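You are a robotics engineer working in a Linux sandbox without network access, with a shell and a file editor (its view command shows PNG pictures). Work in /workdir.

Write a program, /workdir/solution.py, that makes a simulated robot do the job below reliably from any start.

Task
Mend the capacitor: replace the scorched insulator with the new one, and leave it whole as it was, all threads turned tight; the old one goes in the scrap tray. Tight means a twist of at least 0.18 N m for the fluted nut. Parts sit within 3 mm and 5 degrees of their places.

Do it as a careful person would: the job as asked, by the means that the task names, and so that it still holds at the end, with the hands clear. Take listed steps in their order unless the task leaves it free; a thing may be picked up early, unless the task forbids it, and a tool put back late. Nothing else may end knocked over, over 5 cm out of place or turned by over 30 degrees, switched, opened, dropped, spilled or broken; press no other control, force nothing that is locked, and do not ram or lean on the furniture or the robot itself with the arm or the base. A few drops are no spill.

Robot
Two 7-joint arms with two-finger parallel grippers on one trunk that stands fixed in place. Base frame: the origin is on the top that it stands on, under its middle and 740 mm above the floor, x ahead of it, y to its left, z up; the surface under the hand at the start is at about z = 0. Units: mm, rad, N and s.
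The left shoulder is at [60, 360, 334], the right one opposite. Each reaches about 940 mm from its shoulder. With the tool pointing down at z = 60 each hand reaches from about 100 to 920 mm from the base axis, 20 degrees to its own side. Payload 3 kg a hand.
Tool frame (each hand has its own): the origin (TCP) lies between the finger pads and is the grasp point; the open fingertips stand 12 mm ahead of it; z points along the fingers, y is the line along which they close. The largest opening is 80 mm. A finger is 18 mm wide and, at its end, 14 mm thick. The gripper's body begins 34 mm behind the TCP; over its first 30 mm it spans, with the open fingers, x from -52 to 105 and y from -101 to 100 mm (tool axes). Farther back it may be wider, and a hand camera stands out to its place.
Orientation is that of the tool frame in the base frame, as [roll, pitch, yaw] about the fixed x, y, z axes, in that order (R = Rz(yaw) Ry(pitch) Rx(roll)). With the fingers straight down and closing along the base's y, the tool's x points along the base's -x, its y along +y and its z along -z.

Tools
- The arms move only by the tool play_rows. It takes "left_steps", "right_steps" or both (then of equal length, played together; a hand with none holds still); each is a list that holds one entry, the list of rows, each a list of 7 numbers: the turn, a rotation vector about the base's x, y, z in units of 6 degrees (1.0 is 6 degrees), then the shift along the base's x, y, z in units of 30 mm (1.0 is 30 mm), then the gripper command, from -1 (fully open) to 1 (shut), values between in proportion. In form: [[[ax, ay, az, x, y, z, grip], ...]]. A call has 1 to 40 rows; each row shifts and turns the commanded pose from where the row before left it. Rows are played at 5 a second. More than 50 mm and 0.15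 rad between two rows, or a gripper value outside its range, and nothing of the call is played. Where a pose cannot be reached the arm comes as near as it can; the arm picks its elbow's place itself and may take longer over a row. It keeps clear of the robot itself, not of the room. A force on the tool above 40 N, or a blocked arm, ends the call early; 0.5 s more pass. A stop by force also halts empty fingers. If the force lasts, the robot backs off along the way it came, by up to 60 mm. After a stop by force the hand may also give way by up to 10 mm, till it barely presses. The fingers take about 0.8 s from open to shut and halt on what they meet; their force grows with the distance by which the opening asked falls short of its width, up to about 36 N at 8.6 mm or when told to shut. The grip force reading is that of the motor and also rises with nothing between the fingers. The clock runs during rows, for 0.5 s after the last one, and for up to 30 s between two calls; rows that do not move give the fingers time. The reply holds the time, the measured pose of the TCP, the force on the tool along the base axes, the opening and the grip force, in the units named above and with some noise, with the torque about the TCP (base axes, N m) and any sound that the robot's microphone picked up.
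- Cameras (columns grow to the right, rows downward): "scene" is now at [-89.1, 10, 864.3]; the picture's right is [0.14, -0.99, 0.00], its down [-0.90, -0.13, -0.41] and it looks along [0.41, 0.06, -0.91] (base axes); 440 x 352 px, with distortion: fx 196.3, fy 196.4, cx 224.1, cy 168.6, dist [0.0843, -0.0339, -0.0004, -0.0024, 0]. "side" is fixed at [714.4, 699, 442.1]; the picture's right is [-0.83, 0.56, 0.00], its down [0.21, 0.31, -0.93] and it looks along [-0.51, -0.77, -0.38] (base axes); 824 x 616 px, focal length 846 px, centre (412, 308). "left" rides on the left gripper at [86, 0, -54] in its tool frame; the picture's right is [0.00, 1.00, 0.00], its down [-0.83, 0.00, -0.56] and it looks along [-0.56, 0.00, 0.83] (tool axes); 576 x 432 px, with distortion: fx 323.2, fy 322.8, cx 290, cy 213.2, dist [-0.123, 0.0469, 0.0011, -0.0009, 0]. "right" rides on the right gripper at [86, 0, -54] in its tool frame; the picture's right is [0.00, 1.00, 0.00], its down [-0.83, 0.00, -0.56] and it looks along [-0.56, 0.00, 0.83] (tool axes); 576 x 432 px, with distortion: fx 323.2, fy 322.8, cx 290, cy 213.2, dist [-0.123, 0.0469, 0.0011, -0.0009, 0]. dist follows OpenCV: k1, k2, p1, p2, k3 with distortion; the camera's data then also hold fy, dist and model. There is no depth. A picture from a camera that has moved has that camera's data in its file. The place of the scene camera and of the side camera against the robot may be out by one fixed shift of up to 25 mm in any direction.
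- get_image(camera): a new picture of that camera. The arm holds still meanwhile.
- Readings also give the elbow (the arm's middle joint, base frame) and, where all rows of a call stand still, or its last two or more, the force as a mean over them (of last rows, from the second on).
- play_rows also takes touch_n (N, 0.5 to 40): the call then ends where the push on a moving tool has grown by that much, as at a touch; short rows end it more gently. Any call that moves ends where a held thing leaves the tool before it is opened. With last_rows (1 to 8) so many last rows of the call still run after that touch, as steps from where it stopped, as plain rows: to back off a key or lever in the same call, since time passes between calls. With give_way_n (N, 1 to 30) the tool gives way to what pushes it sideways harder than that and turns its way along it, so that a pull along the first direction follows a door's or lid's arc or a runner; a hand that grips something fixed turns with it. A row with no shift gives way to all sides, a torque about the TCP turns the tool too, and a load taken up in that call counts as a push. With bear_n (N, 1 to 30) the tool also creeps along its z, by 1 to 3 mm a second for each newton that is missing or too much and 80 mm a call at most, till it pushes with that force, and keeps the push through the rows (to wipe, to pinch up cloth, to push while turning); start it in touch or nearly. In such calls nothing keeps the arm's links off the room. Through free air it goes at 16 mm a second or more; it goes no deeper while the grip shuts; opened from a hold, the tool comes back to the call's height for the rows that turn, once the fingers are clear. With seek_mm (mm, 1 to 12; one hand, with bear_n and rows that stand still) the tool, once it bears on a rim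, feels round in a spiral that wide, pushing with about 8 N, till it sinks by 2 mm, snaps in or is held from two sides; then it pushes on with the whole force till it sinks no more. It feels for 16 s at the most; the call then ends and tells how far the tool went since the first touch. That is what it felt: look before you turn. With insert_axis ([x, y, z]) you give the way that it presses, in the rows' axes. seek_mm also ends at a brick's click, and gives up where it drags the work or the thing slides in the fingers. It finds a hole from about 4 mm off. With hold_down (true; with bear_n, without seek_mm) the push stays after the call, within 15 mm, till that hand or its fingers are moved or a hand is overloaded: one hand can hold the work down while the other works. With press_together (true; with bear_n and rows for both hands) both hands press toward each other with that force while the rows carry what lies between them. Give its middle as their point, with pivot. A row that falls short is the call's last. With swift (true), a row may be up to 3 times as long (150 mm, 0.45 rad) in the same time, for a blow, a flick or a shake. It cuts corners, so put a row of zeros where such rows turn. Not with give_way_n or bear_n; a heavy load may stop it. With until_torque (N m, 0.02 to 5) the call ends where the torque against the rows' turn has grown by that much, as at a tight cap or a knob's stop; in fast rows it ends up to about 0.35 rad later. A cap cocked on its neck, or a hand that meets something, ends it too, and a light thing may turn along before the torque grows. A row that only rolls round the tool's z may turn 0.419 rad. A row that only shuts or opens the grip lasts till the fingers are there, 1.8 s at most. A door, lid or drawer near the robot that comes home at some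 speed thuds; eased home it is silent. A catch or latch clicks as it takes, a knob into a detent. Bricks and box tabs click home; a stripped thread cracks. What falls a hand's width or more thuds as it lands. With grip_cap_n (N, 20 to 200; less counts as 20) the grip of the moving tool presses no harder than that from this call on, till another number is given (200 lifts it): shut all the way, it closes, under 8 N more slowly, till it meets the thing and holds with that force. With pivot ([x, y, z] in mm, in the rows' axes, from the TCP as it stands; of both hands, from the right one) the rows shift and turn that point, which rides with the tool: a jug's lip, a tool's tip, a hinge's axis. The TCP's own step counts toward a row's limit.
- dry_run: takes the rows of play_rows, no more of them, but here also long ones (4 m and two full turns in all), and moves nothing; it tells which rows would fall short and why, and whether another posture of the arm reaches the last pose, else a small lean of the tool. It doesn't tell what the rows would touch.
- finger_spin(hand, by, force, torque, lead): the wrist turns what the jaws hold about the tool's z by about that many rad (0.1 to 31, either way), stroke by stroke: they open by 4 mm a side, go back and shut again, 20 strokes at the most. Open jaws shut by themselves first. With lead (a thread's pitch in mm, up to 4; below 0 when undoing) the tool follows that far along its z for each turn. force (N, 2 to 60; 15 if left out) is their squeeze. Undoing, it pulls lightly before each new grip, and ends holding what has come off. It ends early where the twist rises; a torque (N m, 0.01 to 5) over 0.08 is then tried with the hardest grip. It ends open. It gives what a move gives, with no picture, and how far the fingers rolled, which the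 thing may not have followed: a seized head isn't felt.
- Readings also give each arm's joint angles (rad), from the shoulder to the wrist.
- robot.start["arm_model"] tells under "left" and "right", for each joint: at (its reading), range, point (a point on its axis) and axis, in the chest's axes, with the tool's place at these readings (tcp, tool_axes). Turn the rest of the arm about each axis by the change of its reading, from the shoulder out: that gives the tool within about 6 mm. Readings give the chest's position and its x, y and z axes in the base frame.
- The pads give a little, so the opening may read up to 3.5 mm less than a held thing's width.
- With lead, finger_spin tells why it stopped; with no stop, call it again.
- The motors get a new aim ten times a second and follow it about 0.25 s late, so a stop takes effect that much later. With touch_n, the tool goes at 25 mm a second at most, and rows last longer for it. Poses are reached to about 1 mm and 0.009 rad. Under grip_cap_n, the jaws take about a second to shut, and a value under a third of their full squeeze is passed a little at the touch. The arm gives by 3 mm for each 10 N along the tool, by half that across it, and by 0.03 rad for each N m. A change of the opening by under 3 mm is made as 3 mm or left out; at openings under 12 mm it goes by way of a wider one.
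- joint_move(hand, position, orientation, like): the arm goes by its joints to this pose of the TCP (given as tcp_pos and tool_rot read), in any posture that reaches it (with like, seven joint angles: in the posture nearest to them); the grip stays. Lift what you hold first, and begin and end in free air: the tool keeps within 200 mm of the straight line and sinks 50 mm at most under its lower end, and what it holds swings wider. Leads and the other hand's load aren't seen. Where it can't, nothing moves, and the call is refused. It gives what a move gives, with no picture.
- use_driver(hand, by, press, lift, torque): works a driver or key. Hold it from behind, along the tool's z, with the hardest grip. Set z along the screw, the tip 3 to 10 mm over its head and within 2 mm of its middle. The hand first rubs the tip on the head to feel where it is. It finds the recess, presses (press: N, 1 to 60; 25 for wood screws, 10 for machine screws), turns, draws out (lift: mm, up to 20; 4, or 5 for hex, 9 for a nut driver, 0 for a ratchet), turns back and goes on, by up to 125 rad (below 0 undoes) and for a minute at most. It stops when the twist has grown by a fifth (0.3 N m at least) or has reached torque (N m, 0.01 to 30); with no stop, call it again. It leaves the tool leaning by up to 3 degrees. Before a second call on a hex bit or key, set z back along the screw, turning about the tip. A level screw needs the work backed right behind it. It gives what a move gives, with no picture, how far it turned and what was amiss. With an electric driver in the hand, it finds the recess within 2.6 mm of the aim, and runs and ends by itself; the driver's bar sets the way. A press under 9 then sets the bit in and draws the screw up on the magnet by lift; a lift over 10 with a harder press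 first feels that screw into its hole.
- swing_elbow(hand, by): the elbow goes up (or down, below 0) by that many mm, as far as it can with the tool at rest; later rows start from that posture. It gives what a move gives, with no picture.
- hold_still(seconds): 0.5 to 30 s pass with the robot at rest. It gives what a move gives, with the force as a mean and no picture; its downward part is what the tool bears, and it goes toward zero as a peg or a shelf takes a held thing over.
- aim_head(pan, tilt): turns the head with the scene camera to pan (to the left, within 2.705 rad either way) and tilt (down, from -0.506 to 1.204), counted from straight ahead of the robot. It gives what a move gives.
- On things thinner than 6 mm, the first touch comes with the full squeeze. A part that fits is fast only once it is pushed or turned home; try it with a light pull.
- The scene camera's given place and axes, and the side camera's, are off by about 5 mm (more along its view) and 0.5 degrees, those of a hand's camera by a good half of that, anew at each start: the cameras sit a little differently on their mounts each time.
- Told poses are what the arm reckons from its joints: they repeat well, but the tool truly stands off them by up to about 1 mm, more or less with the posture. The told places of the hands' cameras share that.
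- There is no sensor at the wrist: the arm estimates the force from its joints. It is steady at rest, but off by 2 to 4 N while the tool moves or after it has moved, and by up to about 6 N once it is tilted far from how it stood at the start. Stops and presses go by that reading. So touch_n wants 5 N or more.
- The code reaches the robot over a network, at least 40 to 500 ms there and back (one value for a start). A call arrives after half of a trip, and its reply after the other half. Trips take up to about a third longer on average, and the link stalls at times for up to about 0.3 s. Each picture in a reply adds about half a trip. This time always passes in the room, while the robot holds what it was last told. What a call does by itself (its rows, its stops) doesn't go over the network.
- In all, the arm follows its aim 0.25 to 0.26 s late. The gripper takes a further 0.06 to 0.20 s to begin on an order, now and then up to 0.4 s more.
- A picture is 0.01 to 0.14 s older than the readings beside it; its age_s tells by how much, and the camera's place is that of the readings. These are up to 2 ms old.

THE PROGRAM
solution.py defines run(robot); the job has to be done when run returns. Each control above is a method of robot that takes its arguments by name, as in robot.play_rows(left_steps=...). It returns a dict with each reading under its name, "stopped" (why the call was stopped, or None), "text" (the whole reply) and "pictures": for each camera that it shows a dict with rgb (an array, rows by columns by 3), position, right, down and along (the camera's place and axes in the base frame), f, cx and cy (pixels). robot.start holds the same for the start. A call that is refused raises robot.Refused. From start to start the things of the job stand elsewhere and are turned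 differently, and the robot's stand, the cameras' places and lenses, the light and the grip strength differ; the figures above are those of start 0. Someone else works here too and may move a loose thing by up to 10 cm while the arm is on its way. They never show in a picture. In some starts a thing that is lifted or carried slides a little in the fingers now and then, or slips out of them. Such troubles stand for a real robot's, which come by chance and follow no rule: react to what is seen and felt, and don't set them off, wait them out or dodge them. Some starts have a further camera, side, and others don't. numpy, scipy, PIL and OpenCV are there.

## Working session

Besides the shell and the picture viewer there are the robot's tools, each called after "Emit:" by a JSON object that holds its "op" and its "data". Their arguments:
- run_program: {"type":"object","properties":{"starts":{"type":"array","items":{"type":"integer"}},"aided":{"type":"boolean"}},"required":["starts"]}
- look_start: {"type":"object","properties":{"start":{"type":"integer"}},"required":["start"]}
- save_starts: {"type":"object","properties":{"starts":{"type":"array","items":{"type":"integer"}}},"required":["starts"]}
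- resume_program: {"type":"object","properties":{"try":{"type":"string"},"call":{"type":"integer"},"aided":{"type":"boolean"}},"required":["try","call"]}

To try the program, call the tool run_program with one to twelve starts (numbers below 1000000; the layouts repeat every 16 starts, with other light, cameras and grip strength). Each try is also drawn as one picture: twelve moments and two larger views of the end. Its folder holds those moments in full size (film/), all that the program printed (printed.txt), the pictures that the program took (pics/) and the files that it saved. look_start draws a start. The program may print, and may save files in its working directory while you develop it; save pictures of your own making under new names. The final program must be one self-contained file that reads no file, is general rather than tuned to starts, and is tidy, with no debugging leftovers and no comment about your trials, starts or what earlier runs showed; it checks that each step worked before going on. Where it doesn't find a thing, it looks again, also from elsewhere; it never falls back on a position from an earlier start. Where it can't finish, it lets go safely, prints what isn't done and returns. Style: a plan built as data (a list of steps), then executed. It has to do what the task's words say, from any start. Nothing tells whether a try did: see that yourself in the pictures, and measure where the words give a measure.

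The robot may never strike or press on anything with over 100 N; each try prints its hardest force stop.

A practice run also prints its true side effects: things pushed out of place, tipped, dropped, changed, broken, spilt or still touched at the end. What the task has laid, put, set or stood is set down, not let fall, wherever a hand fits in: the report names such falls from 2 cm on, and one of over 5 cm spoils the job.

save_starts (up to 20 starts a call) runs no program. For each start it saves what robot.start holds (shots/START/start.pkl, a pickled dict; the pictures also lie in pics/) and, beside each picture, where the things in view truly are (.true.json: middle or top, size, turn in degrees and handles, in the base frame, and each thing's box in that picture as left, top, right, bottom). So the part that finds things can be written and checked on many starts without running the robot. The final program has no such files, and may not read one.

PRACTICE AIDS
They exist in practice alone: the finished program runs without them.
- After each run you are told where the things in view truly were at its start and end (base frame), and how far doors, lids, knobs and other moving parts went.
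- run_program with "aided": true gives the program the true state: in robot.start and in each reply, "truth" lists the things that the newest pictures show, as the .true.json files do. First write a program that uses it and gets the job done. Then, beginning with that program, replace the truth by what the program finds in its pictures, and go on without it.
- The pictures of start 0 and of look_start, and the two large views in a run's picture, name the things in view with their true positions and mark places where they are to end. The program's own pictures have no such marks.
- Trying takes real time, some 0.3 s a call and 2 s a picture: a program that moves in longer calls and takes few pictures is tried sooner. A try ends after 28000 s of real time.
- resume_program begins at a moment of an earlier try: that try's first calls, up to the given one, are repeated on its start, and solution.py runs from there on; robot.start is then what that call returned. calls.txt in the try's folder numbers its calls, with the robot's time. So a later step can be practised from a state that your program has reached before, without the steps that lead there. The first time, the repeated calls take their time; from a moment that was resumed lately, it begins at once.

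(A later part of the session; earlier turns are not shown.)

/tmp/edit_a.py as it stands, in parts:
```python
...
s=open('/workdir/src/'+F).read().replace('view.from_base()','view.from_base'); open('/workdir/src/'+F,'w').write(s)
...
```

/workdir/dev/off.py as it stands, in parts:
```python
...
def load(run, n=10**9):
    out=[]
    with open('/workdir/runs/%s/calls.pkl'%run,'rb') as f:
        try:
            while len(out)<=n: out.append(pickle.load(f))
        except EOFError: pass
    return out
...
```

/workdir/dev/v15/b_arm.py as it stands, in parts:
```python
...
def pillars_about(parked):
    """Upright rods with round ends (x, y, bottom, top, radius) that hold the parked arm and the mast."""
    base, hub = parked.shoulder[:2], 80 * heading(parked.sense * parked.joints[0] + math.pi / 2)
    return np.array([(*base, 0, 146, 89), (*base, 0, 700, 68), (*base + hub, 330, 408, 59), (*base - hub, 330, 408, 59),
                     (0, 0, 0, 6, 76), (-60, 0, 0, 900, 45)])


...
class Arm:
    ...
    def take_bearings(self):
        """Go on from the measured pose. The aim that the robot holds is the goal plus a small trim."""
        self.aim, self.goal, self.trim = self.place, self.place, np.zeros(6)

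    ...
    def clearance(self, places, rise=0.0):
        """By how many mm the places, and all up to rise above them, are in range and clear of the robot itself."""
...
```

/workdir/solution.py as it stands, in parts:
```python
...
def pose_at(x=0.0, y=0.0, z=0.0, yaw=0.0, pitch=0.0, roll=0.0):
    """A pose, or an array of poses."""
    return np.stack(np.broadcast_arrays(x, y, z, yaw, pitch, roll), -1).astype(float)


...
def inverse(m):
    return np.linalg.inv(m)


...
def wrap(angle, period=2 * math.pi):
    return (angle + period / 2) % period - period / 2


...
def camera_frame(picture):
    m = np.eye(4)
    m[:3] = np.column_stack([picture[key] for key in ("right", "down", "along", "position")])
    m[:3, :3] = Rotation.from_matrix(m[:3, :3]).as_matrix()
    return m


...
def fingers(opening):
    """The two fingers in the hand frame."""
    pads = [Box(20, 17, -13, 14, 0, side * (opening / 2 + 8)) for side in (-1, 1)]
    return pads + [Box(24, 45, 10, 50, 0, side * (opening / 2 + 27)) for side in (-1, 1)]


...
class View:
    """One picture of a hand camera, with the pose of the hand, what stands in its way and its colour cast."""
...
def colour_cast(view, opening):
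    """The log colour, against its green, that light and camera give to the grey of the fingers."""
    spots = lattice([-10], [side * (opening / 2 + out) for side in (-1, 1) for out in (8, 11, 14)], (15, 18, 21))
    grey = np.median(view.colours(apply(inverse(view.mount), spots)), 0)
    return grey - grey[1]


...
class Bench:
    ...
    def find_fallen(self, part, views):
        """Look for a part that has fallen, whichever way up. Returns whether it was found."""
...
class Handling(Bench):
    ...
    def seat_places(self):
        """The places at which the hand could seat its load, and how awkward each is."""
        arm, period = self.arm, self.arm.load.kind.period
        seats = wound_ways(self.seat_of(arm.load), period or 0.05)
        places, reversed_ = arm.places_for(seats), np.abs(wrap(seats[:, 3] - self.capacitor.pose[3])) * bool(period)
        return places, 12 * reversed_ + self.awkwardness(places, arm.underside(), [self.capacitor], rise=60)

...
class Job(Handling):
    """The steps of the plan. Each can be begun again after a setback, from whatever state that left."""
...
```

Emit:
{"op": "run_program", "data": {"starts": [536,537,538,539,540,541,542,543]}}

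```text
start 536: the program ran to its end; ended at 1134 s after 679 calls; force stops 0; side effects: none; picture: runs/054_start536/film.png
truly, at the start (base frame, mm): capacitor chassis middle [283.0, 87.0, 46.0], turned -67.0 degrees; stand-off middle [302.0, 41.0, 28.0], turned -67.0 degrees; new insulator middle [110.0, -142.0, 25.0], turned -111.0 degrees; terminal plate middle [283.0, 87.0, 72.0], turned -67.0 degrees; clamp bridge middle [283.0, 87.0, 64.0], turned -67.0 degrees; fluted nut middle [264.0, 133.0, 76.0], turned -67.0 degrees; fluted nut middle [302.0, 41.0, 76.0], turned -67.0 degrees; scorched insulator middle [283.0, 87.0, 50.0], turned -67.0 degrees; scrap top [397.0, -231.0, 4.0], turned -109.0 degrees; leaflet middle [531.0, 149.0, 133.0], turned -91.0 degrees; plate rest middle [240.0, 300.0, 11.0], turned -90.0 degrees; scrap tray middle [397.0, -231.0, 18.0], turned -109.0 degrees; spares carton middle [650.0, 550.0, 85.0], turned -93.0 degrees
truly, at the end (base frame, mm): capacitor chassis middle [283.0, 86.0, 46.0], turned -68.0 degrees; stand-off middle [302.0, 39.0, 28.0], turned -68.0 degrees; new insulator middle [283.0, 86.0, 50.0], turned -68.0 degrees; terminal plate middle [283.0, 86.0, 72.0], turned -67.0 degrees; clamp bridge middle [283.0, 86.0, 64.0], turned -67.0 degrees; fluted nut middle [264.0, 132.0, 76.0], turned -66.0 degrees; fluted nut middle [302.0, 39.0, 76.0], turned -47.0 degrees; scorched insulator middle [399.0, -228.0, 7.0], turned -109.0 degrees; scrap top [398.0, -232.0, 4.0], turned -109.0 degrees; leaflet middle [531.0, 149.0, 133.0], turned -91.0 degrees; plate rest middle [240.0, 300.0, 11.0], turned -90.0 degrees; insulator rest middle [110.0, -142.0, 11.0], turned -111.0 degrees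; scrap tray middle [398.0, -232.0, 18.0], turned -109.0 degrees
The capacitor is mended and the scorched insulator lies in the scrap tray.

start 537: the program ran to its end; ended at 1031 s after 676 calls; force stops 0; side effects: none; picture: runs/054_start537/film.png
truly, at the start (base frame, mm): capacitor chassis middle [148.0, 126.0, 46.0], turned -75.0 degrees; stand-off middle [136.0, 175.0, 28.0], turned -75.0 degrees; stand-off middle [161.0, 78.0, 28.0], turned -75.0 degrees; lower plate middle [148.0, 126.0, 45.0], turned -75.0 degrees; new insulator middle [251.0, -116.0, 25.0], turned -92.0 degrees; terminal plate middle [148.0, 126.0, 72.0], turned -75.0 degrees; clamp bridge middle [148.0, 126.0, 64.0], turned -75.0 degrees; fluted nut middle [136.0, 175.0, 76.0], turned -75.0 degrees; fluted nut middle [161.0, 78.0, 76.0], turned -75.0 degrees; scorched insulator middle [148.0, 126.0, 50.0], turned -75.0 degrees; scrap top [396.0, -150.0, 4.0], turned -105.0 degrees; leaflet middle [551.0, 228.0, 133.0], turned -92.0 degrees; scrap tray middle [396.0, -150.0, 18.0], turned -105.0 degrees; spares carton middle [650.0, 650.0, 85.0], turned -93.0 degrees; plate rest middle [240.0, 400.0, 11.0], turned -90.0 degrees; insulator rest middle [251.0, -116.0, 11.0], turned -92.0 degrees
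truly, at the end (base frame, mm): capacitor chassis middle [148.0, 105.0, 46.0], turned -75.0 degrees; stand-off middle [135.0, 153.0, 28.0], turned -75.0 degrees; stand-off middle [161.0, 56.0, 28.0], turned -75.0 degrees; lower plate middle [148.0, 105.0, 45.0], turned -75.0 degrees; new insulator middle [148.0, 104.0, 50.0], turned -75.0 degrees; terminal plate middle [147.0, 104.0, 72.0], turned -75.0 degrees; clamp bridge middle [148.0, 104.0, 64.0], turned -75.0 degrees; fluted nut middle [135.0, 153.0, 76.0], turned -95.0 degrees; fluted nut middle [161.0, 56.0, 76.0], turned -38.0 degrees; scorched insulator middle [400.0, -149.0, 7.0], turned -105.0 degrees; scrap top [398.0, -151.0, 4.0], turned -105.0 degrees; insulator rest middle [251.0, -116.0, 11.0], turned -92.0 degrees
The capacitor is mended and the scorched insulator lies in the scrap tray.

start 538: the program ran to its end; ended at 994 s after 691 calls; force stops 0; side effects: none; picture: runs/054_start538/film.png
truly, at the start (base frame, mm): capacitor chassis middle [225.0, 221.0, 46.0], turned -90.0 degrees; stand-off middle [225.0, 271.0, 28.0], turned -90.0 degrees; stand-off middle [224.0, 171.0, 28.0], turned -90.0 degrees; new insulator middle [125.0, -9.0, 25.0], turned -82.0 degrees; terminal plate middle [225.0, 221.0, 72.0], turned -90.0 degrees; clamp bridge middle [225.0, 221.0, 64.0], turned -90.0 degrees; fluted nut middle [225.0, 271.0, 76.0], turned -90.0 degrees; fluted nut middle [224.0, 171.0, 76.0], turned -90.0 degrees; scorched insulator middle [225.0, 221.0, 50.0], turned -90.0 degrees; scrap top [386.0, 3.0, 4.0], turned -95.0 degrees; leaflet middle [569.0, 210.0, 133.0], turned -92.0 degrees; plate rest middle [240.0, 500.0, 11.0], turned -90.0 degrees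; scrap tray middle [386.0, 3.0, 18.0], turned -95.0 degrees; spares carton middle [650.0, 750.0, 85.0], turned -93.0 degrees
truly, at the end (base frame, mm): capacitor chassis middle [228.0, 219.0, 46.0], turned -91.0 degrees; stand-off middle [229.0, 269.0, 28.0], turned -91.0 degrees; stand-off middle [227.0, 169.0, 28.0], turned -91.0 degrees; new insulator middle [228.0, 218.0, 50.0], turned -91.0 degrees; terminal plate middle [228.0, 219.0, 72.0], turned -91.0 degrees; clamp bridge middle [228.0, 219.0, 64.0], turned -91.0 degrees; fluted nut middle [229.0, 269.0, 76.0], turned -67.0 degrees; fluted nut middle [227.0, 169.0, 76.0], turned -64.0 degrees; scorched insulator middle [387.0, -10.0, 7.0], turned -95.0 degrees; scrap top [388.0, 3.0, 4.0], turned -95.0 degrees; insulator rest middle [125.0, -9.0, 11.0], turned -82.0 degrees; scrap tray middle [388.0, 3.0, 18.0], turned -95.0 degrees; leaflet middle [569.0, 210.0, 133.0], turned -92.0 degrees
The capacitor is mended and the scorched insulator lies in the scrap tray.

start 539: the program ran to its end; ended at 1199 s after 699 calls; force stops 0; side effects: none; picture: runs/054_start539/film.png
truly, at the start (base frame, mm): capacitor chassis middle [233.0, 265.0, 46.0], turned -109.0 degrees; stand-off middle [250.0, 312.0, 28.0], turned -109.0 degrees; stand-off middle [217.0, 218.0, 28.0], turned -109.0 degrees; lower plate middle [233.0, 265.0, 45.0], turned -109.0 degrees; new insulator middle [155.0, -14.0, 25.0], turned -87.0 degrees; terminal plate middle [233.0, 265.0, 72.0], turned -109.0 degrees; clamp bridge middle [233.0, 265.0, 64.0], turned -109.0 degrees; fluted nut middle [250.0, 312.0, 76.0], turned -109.0 degrees; fluted nut middle [217.0, 218.0, 76.0], turned -109.0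 degrees; scorched insulator middle [233.0, 265.0, 50.0], turned -109.0 degrees; scrap top [299.0, -68.0, 4.0], turned -107.0 degrees; leaflet middle [577.0, 166.0, 133.0], turned -80.0 degrees; plate rest middle [240.0, 500.0, 11.0], turned -90.0 degrees; scrap tray middle [299.0, -68.0, 18.0], turned -107.0 degrees; spares carton middle [650.0, 750.0, 85.0], turned -93.0 degrees
truly, at the end (base frame, mm): capacitor chassis middle [235.0, 261.0, 46.0], turned -105.0 degrees; stand-off middle [248.0, 310.0, 28.0], turned -105.0 degrees; stand-off middle [222.0, 213.0, 28.0], turned -105.0 degrees; lower plate middle [235.0, 261.0, 45.0], turned -105.0 degrees; new insulator middle [235.0, 261.0, 50.0], turned -105.0 degrees; terminal plate middle [235.0, 262.0, 72.0], turned -105.0 degrees; clamp bridge middle [234.0, 262.0, 64.0], turned -105.0 degrees; fluted nut middle [248.0, 310.0, 76.0], turned -115.0 degrees; fluted nut middle [222.0, 213.0, 76.0], turned -84.0 degrees; scorched insulator middle [305.0, -67.0, 7.0], turned -107.0 degrees; scrap top [301.0, -69.0, 4.0], turned -107.0 degrees; insulator rest middle [155.0, -13.0, 11.0], turned -87.0 degrees; leaflet middle [577.0, 166.0, 133.0], turned -80.0 degrees; plate rest middle [240.0, 500.0, 11.0], turned -90.0 degrees; scrap tray middle [301.0, -69.0, 18.0], turned -107.0 degrees
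The capacitor is mended and the scorched insulator lies in the scrap tray.

start 540: the program ran to its end; ended at 1008 s after 702 calls; force stops 1, the hardest at 40 N; side effects: none; picture: runs/054_start540/film.png
truly, at the start (base frame, mm): capacitor chassis middle [218.0, 224.0, 46.0], turned -102.0 degrees; stand-off middle [229.0, 273.0, 28.0], turned -102.0 degrees; stand-off middle [207.0, 175.0, 28.0], turned -102.0 degrees; new insulator middle [253.0, -39.0, 25.0], turned -85.0 degrees; terminal plate middle [218.0, 224.0, 72.0], turned -102.0 degrees; clamp bridge middle [218.0, 224.0, 64.0], turned -102.0 degrees; fluted nut middle [229.0, 273.0, 76.0], turned -102.0 degrees; fluted nut middle [207.0, 175.0, 76.0], turned -102.0 degrees; scorched insulator middle [218.0, 224.0, 50.0], turned -102.0 degrees; scrap top [370.0, -70.0, 4.0], turned -90.0 degrees; leaflet middle [567.0, 106.0, 133.0], turned -81.0 degrees; spares carton middle [650.0, 700.0, 85.0], turned -93.0 degrees; plate rest middle [240.0, 450.0, 11.0], turned -90.0 degrees; scrap tray middle [370.0, -70.0, 18.0], turned -90.0 degrees
truly, at the end (base frame, mm): capacitor chassis middle [223.0, 222.0, 46.0], turned -102.0 degrees; stand-off middle [233.0, 271.0, 28.0], turned -102.0 degrees; stand-off middle [212.0, 173.0, 28.0], turned -102.0 degrees; new insulator middle [223.0, 223.0, 50.0], turned -102.0 degrees; terminal plate middle [222.0, 223.0, 72.0], turned -102.0 degrees; clamp bridge middle [222.0, 223.0, 64.0], turned -103.0 degrees; fluted nut middle [233.0, 271.0, 76.0], turned -61.0 degrees; fluted nut middle [212.0, 173.0, 76.0], turned -83.0 degrees; scorched insulator middle [372.0, -69.0, 7.0], turned -90.0 degrees; scrap top [371.0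, -70.0, 4.0], turned -90.0 degrees; insulator rest middle [253.0, -39.0, 11.0], turned -85.0 degrees; plate rest middle [240.0, 450.0, 11.0], turned -90.0 degrees; leaflet middle [567.0, 106.0, 133.0], turned -81.0 degrees; scrap tray middle [371.0, -70.0, 18.0], turned -90.0 degrees
The capacitor is mended and the scorched insulator lies in the scrap tray.

start 541: the program ran to its end; ended at 1072 s after 733 calls; force stops 0; side effects: none; picture: runs/054_start541/film.png
truly, at the start (base frame, mm): capacitor chassis middle [300.0, 152.0, 46.0], turned -109.0 degrees; stand-off middle [316.0, 199.0, 28.0], turned -109.0 degrees; stand-off middle [283.0, 105.0, 28.0], turned -109.0 degrees; lower plate middle [300.0, 152.0, 45.0], turned -109.0 degrees; new insulator middle [235.0, -82.0, 25.0], turned -90.0 degrees; terminal plate middle [300.0, 152.0, 72.0], turned -109.0 degrees; clamp bridge middle [300.0, 152.0, 64.0], turned -109.0 degrees; fluted nut middle [316.0, 199.0, 76.0], turned -109.0 degrees; fluted nut middle [283.0, 105.0, 76.0], turned -109.0 degrees; scorched insulator middle [300.0, 152.0, 50.0], turned -109.0 degrees; scrap top [383.0, -166.0, 4.0], turned -104.0 degrees; leaflet middle [578.0, 207.0, 133.0], turned -95.0 degrees; scrap tray middle [383.0, -166.0, 18.0], turned -104.0 degrees; spares carton middle [650.0, 650.0, 85.0], turned -93.0 degrees
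truly, at the end (base frame, mm): capacitor chassis middle [301.0, 150.0, 46.0], turned -109.0 degrees; stand-off middle [317.0, 198.0, 28.0], turned -109.0 degrees; stand-off middle [285.0, 103.0, 28.0], turned -109.0 degrees; lower plate middle [301.0, 151.0, 45.0], turned -109.0 degrees; new insulator middle [301.0, 150.0, 50.0], turned -109.0 degrees; terminal plate middle [301.0, 151.0, 72.0], turned -109.0 degrees; clamp bridge middle [301.0, 151.0, 64.0], turned -109.0 degrees; fluted nut middle [318.0, 198.0, 76.0], turned -132.0 degrees; fluted nut middle [285.0, 103.0, 76.0], turned -15.0 degrees; scorched insulator middle [385.0, -164.0, 7.0], turned -104.0 degrees; scrap top [384.0, -166.0, 4.0], turned -104.0 degrees; insulator rest middle [235.0, -82.0, 11.0], turned -90.0 degrees; leaflet middle [578.0, 207.0, 133.0], turned -95.0 degrees; plate rest middle [240.0, 400.0, 11.0], turned -90.0 degrees; scrap tray middle [384.0, -166.0, 18.0], turned -104.0 degrees
The capacitor is mended and the scorched insulator lies in the scrap tray.

start 542: the program ran to its end; ended at 983 s after 670 calls; force stops 0; side effects: none; picture: runs/054_start542/film.png
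truly, at the start (base frame, mm): capacitor chassis middle [280.0, 273.0, 46.0], turned -148.0 degrees; stand-off middle [323.0, 299.0, 28.0], turned -148.0 degrees; stand-off middle [238.0, 247.0, 28.0], turned -148.0 degrees; lower plate middle [280.0, 273.0, 45.0], turned -148.0 degrees; new insulator middle [228.0, -48.0, 25.0], turned -86.0 degrees; terminal plate middle [280.0, 273.0, 72.0], turned -148.0 degrees; clamp bridge middle [280.0, 273.0, 64.0], turned -148.0 degrees; fluted nut middle [323.0, 299.0, 76.0], turned -148.0 degrees; fluted nut middle [238.0, 247.0, 76.0], turned -148.0 degrees; scorched insulator middle [280.0, 273.0, 50.0], turned -148.0 degrees; scrap top [374.0, -69.0, 4.0], turned -89.0 degrees; leaflet middle [562.0, 250.0, 133.0], turned -92.0 degrees; plate rest middle [240.0, 500.0, 11.0], turned -90.0 degrees; spares carton middle [650.0, 750.0, 85.0], turned -93.0 degrees; scrap tray middle [374.0, -69.0, 18.0], turned -89.0 degrees
truly, at the end (base frame, mm): capacitor chassis middle [285.0, 272.0, 46.0], turned -149.0 degrees; stand-off middle [328.0, 298.0, 28.0], turned -148.0 degrees; stand-off middle [242.0, 246.0, 28.0], turned -149.0 degrees; lower plate middle [285.0, 272.0, 45.0], turned -149.0 degrees; new insulator middle [286.0, 273.0, 50.0], turned -148.0 degrees; terminal plate middle [285.0, 272.0, 72.0], turned -148.0 degrees; clamp bridge middle [285.0, 273.0, 64.0], turned -149.0 degrees; fluted nut middle [328.0, 298.0, 76.0], turned 165.0 degrees; fluted nut middle [242.0, 246.0, 76.0], turned -121.0 degrees; scorched insulator middle [379.0, -67.0, 7.0], turned -89.0 degrees; scrap top [376.0, -69.0, 4.0], turned -89.0 degrees; leaflet middle [562.0, 250.0, 133.0], turned -92.0 degrees; plate rest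 middle [240.0, 500.0, 11.0], turned -90.0 degrees; insulator rest middle [228.0, -48.0, 11.0], turned -86.0 degrees
The capacitor is mended and the scorched insulator lies in the scrap tray.

start 543: the program ran to its end; ended at 1080 s after 728 calls; force stops 0; side effects: none; picture: runs/054_start543/film.png
truly, at the start (base frame, mm): capacitor chassis middle [121.0, 203.0, 46.0], turned -158.0 degrees; stand-off middle [167.0, 222.0, 28.0], turned -158.0 degrees; stand-off middle [75.0, 184.0, 28.0], turned -158.0 degrees; new insulator middle [174.0, -77.0, 25.0], turned -79.0 degrees; terminal plate middle [121.0, 203.0, 72.0], turned -158.0 degrees; clamp bridge middle [121.0, 203.0, 64.0], turned -158.0 degrees; fluted nut middle [167.0, 222.0, 76.0], turned -158.0 degrees; fluted nut middle [75.0, 184.0, 76.0], turned -158.0 degrees; scorched insulator middle [121.0, 203.0, 50.0], turned -158.0 degrees; scrap top [325.0, -104.0, 4.0], turned -103.0 degrees; leaflet middle [511.0, 267.0, 133.0], turned -87.0 degrees; spares carton middle [600.0, 700.0, 85.0], turned -93.0 degrees; plate rest middle [190.0, 450.0, 11.0], turned -90.0 degrees; scrap tray middle [325.0, -104.0, 18.0], turned -103.0 degrees
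truly, at the end (base frame, mm): capacitor chassis middle [119.0, 198.0, 46.0], turned -162.0 degrees; stand-off middle [166.0, 213.0, 28.0], turned -162.0 degrees; stand-off middle [71.0, 183.0, 28.0], turned -162.0 degrees; new insulator middle [118.0, 198.0, 50.0], turned -162.0 degrees; terminal plate middle [119.0, 198.0, 72.0], turned -162.0 degrees; clamp bridge middle [118.0, 198.0, 64.0], turned -163.0 degrees; fluted nut middle [167.0, 213.0, 76.0], turned -143.0 degrees; fluted nut middle [71.0, 183.0, 76.0], turned -131.0 degrees; scorched insulator middle [324.0, -106.0, 7.0], turned 77.0 degrees; scrap top [325.0, -104.0, 4.0], turned -103.0 degrees; insulator rest middle [174.0, -77.0, 11.0], turned -79.0 degrees; plate rest middle [190.0, 450.0, 11.0], turned -90.0 degrees; leaflet middle [511.0, 267.0, 133.0], turned -87.0 degrees
take off clamp bridge: the clamp bridge slipped out of the fingers
The capacitor is mended and the scorched insulator lies in the scrap tray.
```

```bash
cd /workdir && cat > dev/t47.py <<'EOF'
"""find_fallen on the recorded fall of 052_start522, with a given build."""
import json,sys,pickle,glob
from PIL import Image
exec(open(sys.argv[1]).read())
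np.set_printoptions(suppress=True,precision=2)
class Fake:
    class Refused(Exception): pass
    def __init__(s,start): s.start=start
start=pickle.load(open(sorted(glob.glob('/workdir/shots/*/start.pkl'))[0],'rb'))
job=Job(Fake(start)); job.arm.doubt=3.0
P='/workdir/runs/052_start522/pics/'
def pic(n):
    p=json.load(open(P+n+'_right.json')); p['rgb']=np.array(Image.open(P+n+'_right.png').convert('RGB')); return p
mount=job.arm.mount
p0=pic('000'); cast=colour_cast(View(p0,camera_frame(p0)@inverse(mount),mount),80)
views=[View(p,camera_frame(p)@inverse(mount),mount,[(np.eye(4),fingers(30))],cast) for p in map(pic,('448','452','456'))]
for t in job.things.values(): t.mounted=t.name=='new insulator'
job.capacitor.pose=pose_at(253.5,209,0,1.59); job.tray.pose=pose_at(387,4,0,1.5); job.leaflet.pose=pose_at(569,211,0,-1.6)
part=job.things['terminal plate']
for yaw in (1.43,1.43-math.pi):
    part.pose=pose_at(290,25,60,yaw); part.lost=part.fell=True
    print('last yaw %.2f ->'%yaw,job.find_fallen(part,views),part.pose)
EOF
echo old; python3 dev/t47.py dev/final_051.py; echo new; python3 dev/t47.py solution.py; grep -v "dry_run\|get_image" runs/054_start540/calls.txt | awk 'NF>4' | head; grep -il "force" runs/054_start540/*.txt; awk '{print $4}' runs/054_start540/calls.txt | sort | uniq -c; sed -n 165,345p src/b_arm.py
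```

```text
old
last yaw 1.43 -> True [295.83  29.56   0.82   1.55  -0.     0.  ]
last yaw -1.71 -> True [295.83  29.56   0.81  -1.59   0.    -0.  ]
new
last yaw 1.43 -> True [295.83  29.56   0.82   1.55  -0.     0.  ]
last yaw -1.71 -> True [295.83  29.56   0.81  -1.59  -0.     0.  ]
    113 dry_run
      5 finger_spin
    103 get_image
      7 joint_move
    474 play_rows
        angles = [np.interp(t, [turn_from, turn_till], ends) for ends in zip(start[3:], end[3:])]
        return pose_at(*self.shoulder[:2, None] + radius * heading(azimuth), z, *angles)

    def in_the_open(self, place):
        """The place, moved so far from the rest of the robot that the hand can turn there as it likes."""
        xy = place[:2]
        for *centre, radius in [(*self.shoulder[:2], 190), *self.pillars[:, [0, 1, 4]]] * 3:
            xy = centre + (xy - centre) * max(1, (radius + 130) / np.linalg.norm(xy - centre))
        return np.array([*xy, *place[2:]])

    def ways_to(self, goal):
        """Some paths to the goal, the plainest first; the last goes by way of the open."""
        ways = [self.curve(self.goal, goal, bow, *timing) for bow in (0, -0.15, 0.15, -0.35)
                for timing in ((0, 1), (0, 0.5), (0.5, 1))]
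        out, back = self.in_the_open(self.goal), self.in_the_open(goal)
        detour = [self.in_the_open(place) for place in self.curve(out, back)[1:-1:2]]
        return np.array([*ways, [*np.linspace(self.goal, out, 15), *detour, *np.linspace(back, goal, 16)]])

    # moving

    def rows(self, aims):
        rows, grip = [], float(np.clip(1 - self.opening / 40, -1, 1))
        frames = frame(np.array([self.aim, *aims]))
        for old, new in zip(frames, frames[1:]):
            turn = Rotation.from_matrix(new[:3, :3] @ old[:3, :3].T).as_rotvec(degrees=True)
            rows.append([*map(float, turn / 6), *map(float, (new - old)[:3, 3] / 30), grip])
        return {self.side + "_steps": [rows]}

    def rows_in_reach(self, places):
        """How many of the places, taken in turn, the robot expects to reach."""
        short = re.search(r"fall short: row (\d+)", self.robot.dry_run(**self.rows(places))["text"])
        return int(short.group(1)) - 1 if short else len(places)

    def play(self, places, **options):
        """Play a row for each place. Returns whether a touch ended the rows."""
        for first in range(0, len(places), 40):
            goals = np.array(places[first:first + 40])
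            self.reading = self.robot.play_rows(**self.rows(goals + self.trim), **options)
            self.aim, self.goal = goals[-1] + self.trim, goals[-1]
            stopped, text = self.reading["stopped"], self.reading["text"]
            touched = bool(stopped) and "touch_n" in options and "the force on the tool" in text
            short = "out of reach" in text and mismatch(self.place, self.goal) > 4
            if touched and "as much as was asked" in text:
                self.aim[2] = self.goal[2] = self.place[2]
                self.trim[2] = 0.0
            elif stopped or "out of reach" in text:
                self.take_bearings()
            self.check_load()
            if touched:
                return True
            if stopped or short:
                raise Setback(f"the {self.side} arm was stopped: {stopped or 'out of reach'}")
        return False

    def check_load(self):
        if self.load and (abs(self.width - self.load.kind.grip.width) > 5 or "left the tool" in self.reading["text"]):
            thing = self.forget_load()
            thing.lost = thing.fell = True
            self.set_jaws(max(thing.kind.grip.width, self.width) + 12)
            raise Setback(f"the {thing.name} slipped out of the fingers")

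    def follow(self, *path, pace=28.0):
        """Follow a path through free air, and come to rest. Where the arm falls short, it backs off a little."""
        def back_off():
            reached = mismatch(np.array(way), self.place).argmin()
            self.play(paced([self.goal, *way[max(reached - 2, 0):reached + 1][::-1]], pace, 0.14))

        way, self.trim = [self.goal, *paced([self.goal, *path], pace, 0.14)], np.zeros(6)
        try:
            self.play(way[1:] + [path[-1]] * 2)
        except Setback:
            if "out of reach" in self.reading["text"]:
                back_off()
            raise
        if mismatch(self.place, self.goal) > 6:
            back_off()
            self.play([self.goal] * 2)
            if mismatch(self.place, self.goal) > 6:
                self.take_bearings()
            raise Setback(f"the {self.side} arm fell short of its goal")

    def settle(self, place, within=0.5):
        """Go to a place nearby, and trim away what the arm misses it by."""
        if np.abs(place - self.goal).max() > 0.001:
            self.play(paced([self.goal, place], 5.0, 0.05))
        for _ in range(2):
            miss = (place - self.place) * [0.8, 0.8, 0.8, 0.5, 0, 0]
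            if np.linalg.norm(miss * [1, 1, 0.7, 50, 0, 0]) < within:
                break
            self.trim = np.clip(self.trim + miss, -pose_at(3, 3, 3, 0.01), pose_at(3, 3, 3, 0.01))
            self.play([place])

    def feel(self, z, pace=5.0, force=8.0):
        """Go straight up or down to z. Returns whether the hand met something on the way."""
        return self.play(paced([self.goal, at_height(self.goal, z)], pace, 1), touch_n=force)

    def bear_down(self, z, sure=-math.inf):
        """Go down to z at most. Returns whether the hand met something: below sure, or twice at one height."""
        for _ in range(5):
            before = self.place[2]
            if not self.feel(z, pace=1.5, force=6.5):
                return False
            if self.place[2] < sure or self.place[2] > before - 0.7:
                break
        return True

    def touch_down(self, z):
        """Go down till the hand bears on something, which is expected at z. Returns how far above z it stopped."""
        if self.goal[2] > z + 9:
            self.feel(z + 7)
        self.bear_down(z - 9, sure=z + 1.2)
        return self.place[2] - z

    def ease_off(self, rise=0.8):
        """Stop pushing on what the hand touches, and rise just clear of it."""
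        self.trim = np.zeros(6)
        self.play([pose_at(*self.place[:3], *self.goal[3:]) + rise * UP] * 2)

    def drag(self, shift):
        """Press on what the fingertips touch, and take it along by the shift."""
        pressing = self.goal - 3.5 * UP
        self.play([pressing] * 2)
        self.play(paced([pressing, pressing + shift], 5, 1), touch_n=20)
        self.take_bearings()

    def seek(self):
        """Bear on a rim and feel round till the load sinks in."""
        self.reading = self.robot.play_rows(**self.rows([self.aim] * 3), bear_n=8, seek_mm=5)
        self.take_bearings()
        self.check_load()

    def roll(self, yaw, rise=0.0):
        """Roll about the fingers' axis to the yaw, rising a little as a thread would have it."""
        start = self.goal * LEVEL
        self.play([start, *paced([start, start + rise * UP + (yaw - start[3]) * TURN], 5.0, 0.4)])

    def spin(self, angle, torque):
        """Let the wrist screw a nut on by the angle. Returns how far it rolled, if the twist rose to the torque."""
        axis = self.goal[:2]
        self.reading = self.robot.finger_spin(hand=self.side, by=float(angle), force=30, torque=torque, lead=PITCH)
        self.take_bearings()
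        self.opening, self.goal[:2] = self.width, axis
        rolled = re.search(r"fingers rolled: (-?[\d.]+)", self.reading["text"])
        return abs(float(rolled.group(1))) if rolled and "rose to the torque" in self.reading["text"] else None

    def set_jaws(self, opening):
        self.opening = min(opening, 80.0)
        self.reading = self.robot.play_rows(**self.rows([self.aim]))
        if self.reading["stopped"]:
            self.take_bearings()

    def straighten(self, tolerance=0.45):
        """Bring the elbow back into the plane of shoulder and hand, if it has wandered off. Needs free air."""
        joints, azimuth = self.joints, self.flanges(self.goal)[3]
        if abs(joints[2]) < tolerance:
            return
        like = [self.sense * azimuth, joints[1], 0, joints[3], 0, joints[5], self.sense * (azimuth - self.goal[3])]
        try:
            self.reading = self.robot.joint_move(
                hand=self.side, position=self.goal[:3].tolist(), like=[float(angle) for angle in like],
                orientation=pose_from(frame(self.goal) @ FLIP)[:2:-1].tolist())
        except self.robot.Refused:
            return
        self.aim, self.trim = self.goal.copy(), np.zeros(6)
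        if self.reading["stopped"]:
            self.take_bearings()
        self.check_load()

    # holding and seeing

    def shut_on(self, thing):
        for _ in range(2):
            self.set_jaws(0.0)
            if -3 < self.width - thing.kind.grip.width < 1.6:
                return
        self.set_jaws(max(thing.kind.grip.opening, self.width + 8))
        raise Setback(f"the jaws did not shut on the {thing.name}")

    def take_up(self, thing):
        """Note that the shut jaws now bear the thing; they have drawn it into their middle and square to them."""
        place, pose = self.place, thing.pose
```

View /workdir/runs/054_start540/film.png

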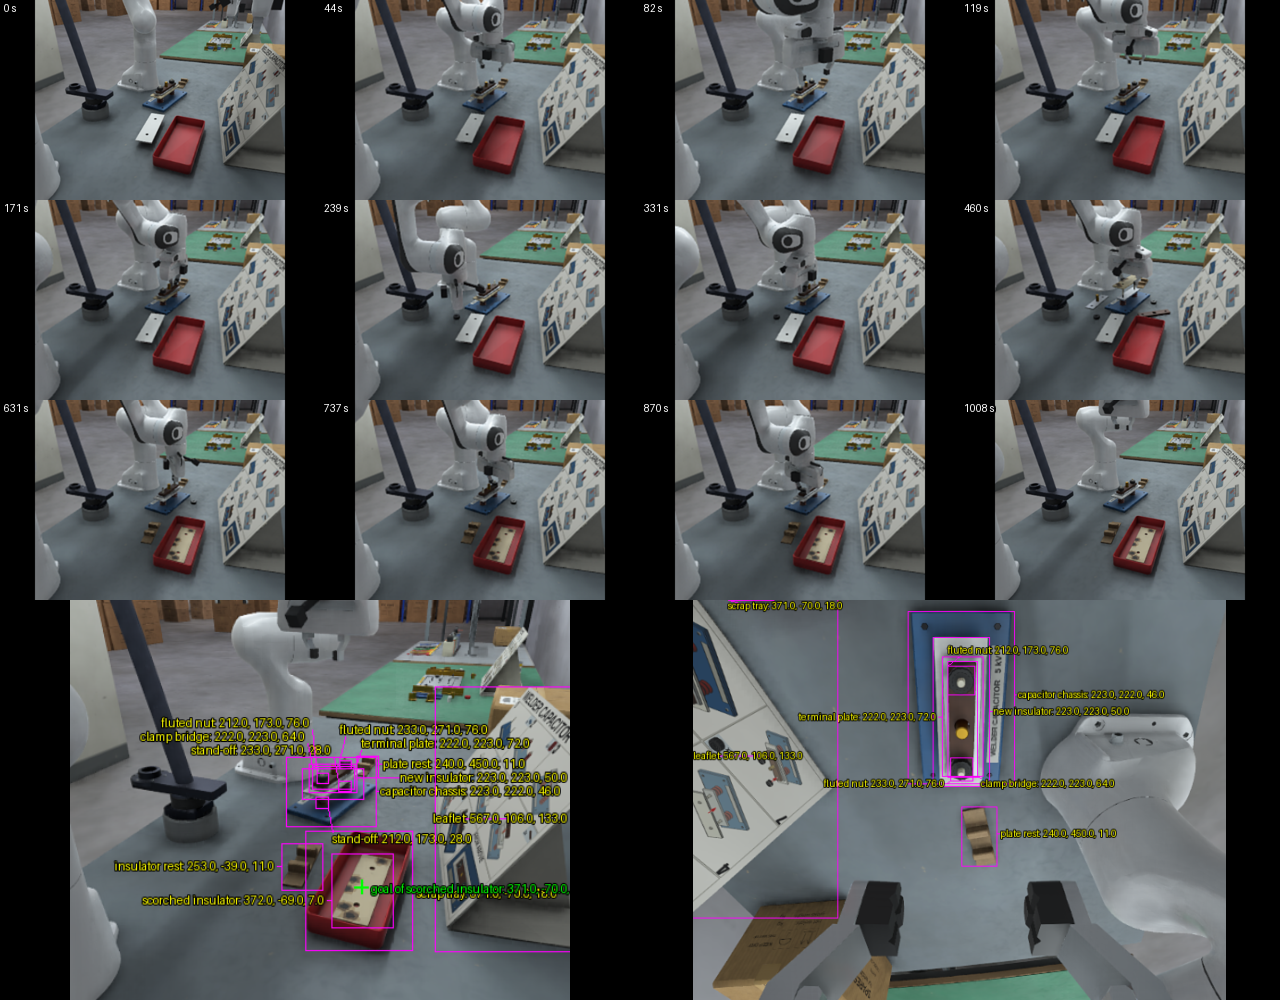

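View /workdir/runs/054_start543/film.png

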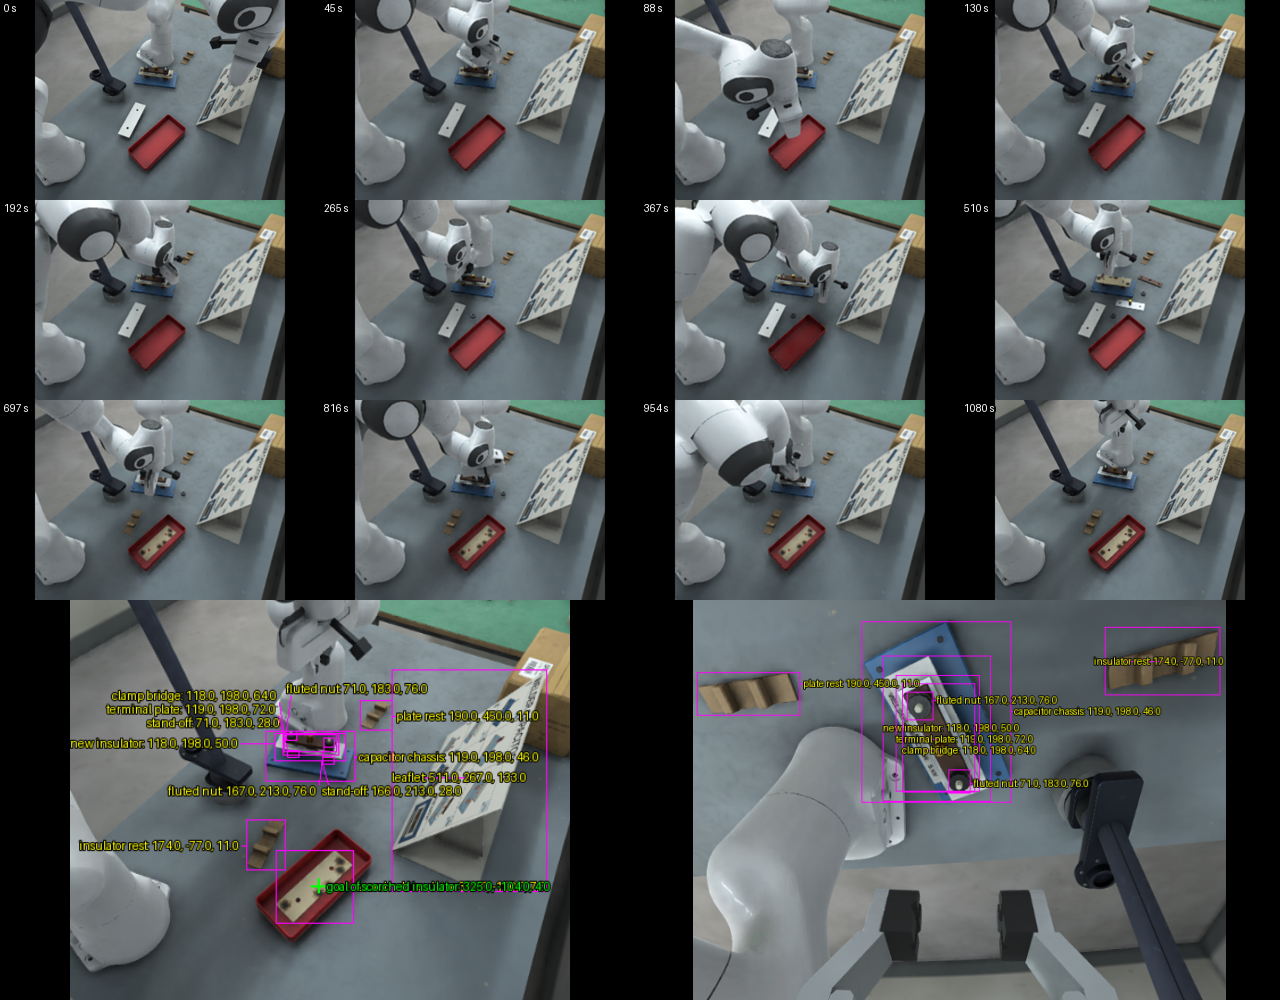

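```bash
cd /workdir && cat > dev/t48.py <<'EOF'
"""Seat costs for the grip after the fall in 052_start522."""
import pickle,glob
exec(open('/workdir/solution.py').read())
np.set_printoptions(suppress=True,precision=2)
class Fake:
    class Refused(Exception): pass
    def __init__(s,start): s.start=start
f=sorted(glob.glob('/workdir/runs/050*/calls.pkl'))[0]
src=open('/workdir/dev/t10.py').read()
ns={}; exec(src.split("if __name__")[0],ns)
calls=ns['load'](f.split('/')[-2],12)
job=Job(Fake(calls[0])); job.arm.doubt=1.0
job.idle_arm.reading=next(c[2] for c in calls[6:] if c[0]=='play_rows'); job.idle_arm.take_bearings()
job.arm.pillars=pillars_about(job.idle_arm); print(job.arm.pillars)
for t in job.things.values(): t.mounted=t.name=='new insulator'
job.capacitor.pose=pose_at(253.5,209,0,1.59); job.tray.pose=pose_at(387,4,0,1.5); job.leaflet.pose=pose_at(569,211,0,-1.6)
part=job.things['terminal plate']; part.pose=pose_at(295.8,28,0,1.55)
job.arm.load=part; job.arm.hold=pose_at(0,0,-20,2.29); job.arm.opening=0
for p,c in zip(*job.seat_places()): print('hand yaw %.2f plate-cap %.2f cost %.1f clearance %.1f'%(p[3],wrap(p[3]+2.29-1.59),c,job.arm.clearance(p[None],60)[0]))
EOF
python3 dev/t48.py; grep -n "finger_spin" -B3 -A6 runs/054_start540/calls.txt | awk '{printf "%s %s %s | ", $1,$2,$4} END{print ""}'; sed -n 100,163p src/b_arm.py
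```

```text
[[ 60.   359.9    0.   146.    89.  ]
 [ 60.   359.9    0.   700.    68.  ]
 [ -3.39 311.09 330.   408.    59.  ]
 [123.39 408.71 330.   408.    59.  ]
 [  0.     0.     0.     6.    76.  ]
 [-60.     0.     0.   900.    45.  ]]
hand yaw -10.12 plate-cap -3.14 cost inf clearance -9540.9
hand yaw -6.98 plate-cap 0.00 cost inf clearance -6399.3
hand yaw -3.84 plate-cap -3.14 cost inf clearance -3257.7
hand yaw -0.70 plate-cap 0.00 cost inf clearance -116.1
hand yaw 2.44 plate-cap -3.14 cost 37.7 clearance 87.0
hand yaw 5.58 plate-cap 0.00 cost inf clearance -942.4
hand yaw 8.72 plate-cap -3.14 cost inf clearance -4084.0
533-533 733.1 get_image | 534-534 736.5 play_rows | 535-535 737.4 play_rows | 536:536 744.9 finger_spin | 537-537 745.0 get_image | 538-538 747.2 play_rows | 539-539 748.1 play_rows | 540:540 761.5 finger_spin | 541-541 761.7 get_image | 542-542 763.1 play_rows | 543-543 763.9 play_rows | 544-544 765.0 play_rows | 545-545 766.2 play_rows | 546-546 767.2 play_rows | 547-547 768.5 play_rows | 548-548 769.3 play_rows | 549:549 782.9 finger_spin | 550-550 783.0 get_image | 551-551 783.8 dry_run | 552-552 785.2 play_rows | 553-553 786.0 play_rows | 554-554 786.2 dry_run | 555-555 787.5 play_rows | --   | 662-662 938.3 get_image | 663-663 941.1 play_rows | 664-664 942.0 play_rows | 665:665 954.3 finger_spin | 666-666 954.5 get_image | 667-667 955.7 play_rows | 668-668 956.5 play_rows | 669-669 957.5 play_rows | 670-670 958.8 play_rows | 671-671 960.0 play_rows | 672-672 961.3 play_rows | 673:673 973.8 finger_spin | 674-674 973.9 get_image | 675-675 974.5 dry_run | 676-676 976.0 play_rows | 677-677 976.8 play_rows | 678-678 977.0 dry_run | 679-679 978.8 play_rows | 
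    def take_bearings(self):
        """Go on from the measured pose. The aim that the robot holds is the goal plus a small trim."""
        self.aim, self.goal, self.trim = self.place, self.place, np.zeros(6)

    def azimuth(self, points):
        return np.arctan2(points[..., 1] - self.shoulder[1], points[..., 0] - self.shoulder[0])

    def flanges(self, places):
        """For each place the level pose at the flange whose x points away from the arm's base."""
        points = spread_out(places, FLANGE)[..., 0, :]
        return pose_at(*np.moveaxis(points, -1, 0), self.azimuth(points))

    def balls(self):
        """Balls that hold the hand and the long edges of its load."""
        if not self.load:
            return BALLS
        length, width = self.load.kind.length, self.load.kind.width
        edges = spread_out(self.hold, lattice(ticks(-length / 2, length / 2, 44), (-width / 2, width / 2), [0]))
        return np.vstack([BALLS, np.insert(edges, 3, 6.0, axis=1)])

    def clearance(self, places, rise=0.0):
        """By how many mm the places, and all up to rise above them, are in range and clear of the robot itself."""
        if rise:
            return np.min([self.clearance(places + z * UP) for z in ticks(0, rise, 50)], 0)
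        balls = self.balls()
        flanges, centres = self.flanges(places), spread_out(places, balls[:, :3])
        axis, outward = frame(places)[..., :3, 2], frame(flanges)[..., :3, 0]
        outward = outward - axis * (axis * outward).sum(-1, keepdims=True)
        wrist = flanges[..., :3] - 88 * outward / np.linalg.norm(outward, axis=-1, keepdims=True)
        stretch = np.linalg.norm(wrist - self.shoulder, axis=-1)
        winding = self.sense * (flanges[..., 3] - places[..., 3])
        gaps = [stretch - 209, 700 - stretch, 1000 * (winding - self.wrist_range[0] - 0.25),
                1000 * (self.wrist_range[1] - 0.25 - winding)]
        for pillar in self.pillars:
            beyond = centres[..., 2] - np.clip(centres[..., 2], *pillar[2:4])
            gaps.append((np.hypot(distance(centres, pillar), beyond) - balls[:, 3] - pillar[4]).min(-1))
        return np.min(gaps, 0)

    def underside(self):
        """Points on the underside of the hand and of its load."""
        if not self.load:
            return hand_underside(max(self.opening, self.width))
        return np.vstack([hand_underside(self.load.kind.grip.width), self.load_underside()])

    def load_underside(self):
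        return spread_out(self.hold, footprint(self.load.kind))

    def places_for(self, poses):
        """The places of the hand that put its load at these poses."""
        return compose(poses, relative(self.hold, np.zeros(6)))

    def lowered_to(self, level, places):
        """The places, each at the height at which the load touches the level, or else the fingertips the ground."""
        load, lowest = (spread_out(places, points)[..., 2].min(-1)
                        for points in (self.load_underside(), self.underside()))
        return places + np.maximum(level - load, min(level, TRAY_FLOOR) - lowest)[..., None] * UP

    def load_pose(self):
        return compose(self.place, self.hold)

    def curve(self, start, end, bow=0.0, turn_from=0.0, turn_till=1.0):
        """A path that sweeps about the arm's own base, bowed outward by a share of its length."""
        polar = [[distance(place, self.shoulder), self.azimuth(place), place[2]] for place in (start, end)]
        t, (radius, azimuth, z) = np.linspace(0, 1, 60), np.linspace(*polar, 60).T
```

```bash
cd /workdir && cmp solution.py dev/final_053.py && printf 'def run(robot):\n    print(robot.start["stopped"])\n    print(robot.start["text"])\n' > solution.py
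```

```text
(no output)
```

Emit:
{"op": "resume_program", "data": {"try": "054_start540", "call": 536}}

```text
start 540: the program ran to its end; ended at 745 s after 0 calls; force stops 1, the hardest at 40 N; side effects: none; picture: runs/055_start540/film.png
truly, at the start (base frame, mm): capacitor chassis middle [218.0, 224.0, 46.0], turned -102.0 degrees; stand-off middle [229.0, 273.0, 28.0], turned -102.0 degrees; stand-off middle [207.0, 175.0, 28.0], turned -102.0 degrees; new insulator middle [253.0, -39.0, 25.0], turned -85.0 degrees; terminal plate middle [218.0, 224.0, 72.0], turned -102.0 degrees; clamp bridge middle [218.0, 224.0, 64.0], turned -102.0 degrees; fluted nut middle [229.0, 273.0, 76.0], turned -102.0 degrees; fluted nut middle [207.0, 175.0, 76.0], turned -102.0 degrees; scorched insulator middle [218.0, 224.0, 50.0], turned -102.0 degrees; scrap top [370.0, -70.0, 4.0], turned -90.0 degrees; leaflet middle [567.0, 106.0, 133.0], turned -81.0 degrees; spares carton middle [650.0, 700.0, 85.0], turned -93.0 degrees; plate rest middle [240.0, 450.0, 11.0], turned -90.0 degrees; scrap tray middle [370.0, -70.0, 18.0], turned -90.0 degrees
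truly, at the end (base frame, mm): capacitor chassis middle [238.0, 204.0, 46.0], turned -103.0 degrees; stand-off middle [248.0, 253.0, 28.0], turned -103.0 degrees; stand-off middle [227.0, 155.0, 28.0], turned -103.0 degrees; new insulator middle [238.0, 205.0, 51.0], turned -102.0 degrees; terminal plate middle [237.0, 205.0, 72.0], turned -102.0 degrees; clamp bridge middle [237.0, 205.0, 64.0], turned -103.0 degrees; fluted nut middle [248.0, 253.0, 76.0], turned -10.0 degrees; fluted nut middle [345.0, 231.0, 7.0], turned -55.0 degrees; scorched insulator middle [372.0, -69.0, 7.0], turned -90.0 degrees; scrap top [371.0, -70.0, 4.0], turned -90.0 degrees; plate rest middle [240.0, 450.0, 11.0], turned -90.0 degrees; insulator rest middle [253.0, -39.0, 11.0], turned -85.0 degrees; leaflet middle [567.0, 106.0, 133.0], turned -81.0 degrees; scrap tray middle [371.0, -70.0, 18.0], turned -90.0 degrees
None
clock: 744.9
left_tcp_pos: [-353.1, 822.2, 400.1]
left_tool_rot: [3.136, -0.002, -0.841]
left_ft_force: [-0.7, 3.2, 1.8]
left_mean force: [-1.06, 3.09, 1.47]
left_torque: [-0.24, -0.2, -0.05]
left_width: 79.9
left_finger_force: 0.1
left_joint angles: [-2.222, 0.188, -0.086, 1.649, 0.012, 1.307, -0.009]
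left_elbow: [-30.0, 466.9, 629.1]
right_tcp_pos: [248.6, 252.7, 84.0]
right_tool_rot: [3.136, -0.003, -0.932]
right_ft_force: [-1.7, 1.0, 0.5]
right_mean force: [-2.1, 1.06, 0.38]
right_torque: [-0.14, -0.14, -0.02]
right_width: 38.3
right_finger_force: 0.0
right_joint angles: [1.152, 0.63, 0.126, 1.848, -0.119, 0.677, -0.862]
right_elbow: [153.0, -124.9, 541.0]
chest position: [-0.0, -0.1, 333.9]
chest axes: [[1.0, 0.0, 0.0], [0.0, 1.0, 0.0], [0.0, 0.0, 1.0]]
stops so far: 1, the hardest at 40 N
fingers rolled: 2.007
strokes: 2
```

```bash
cd /workdir && cp dev/final_053.py solution.py && cmp solution.py dev/final_053.py && echo restored
```

```text
restored
```

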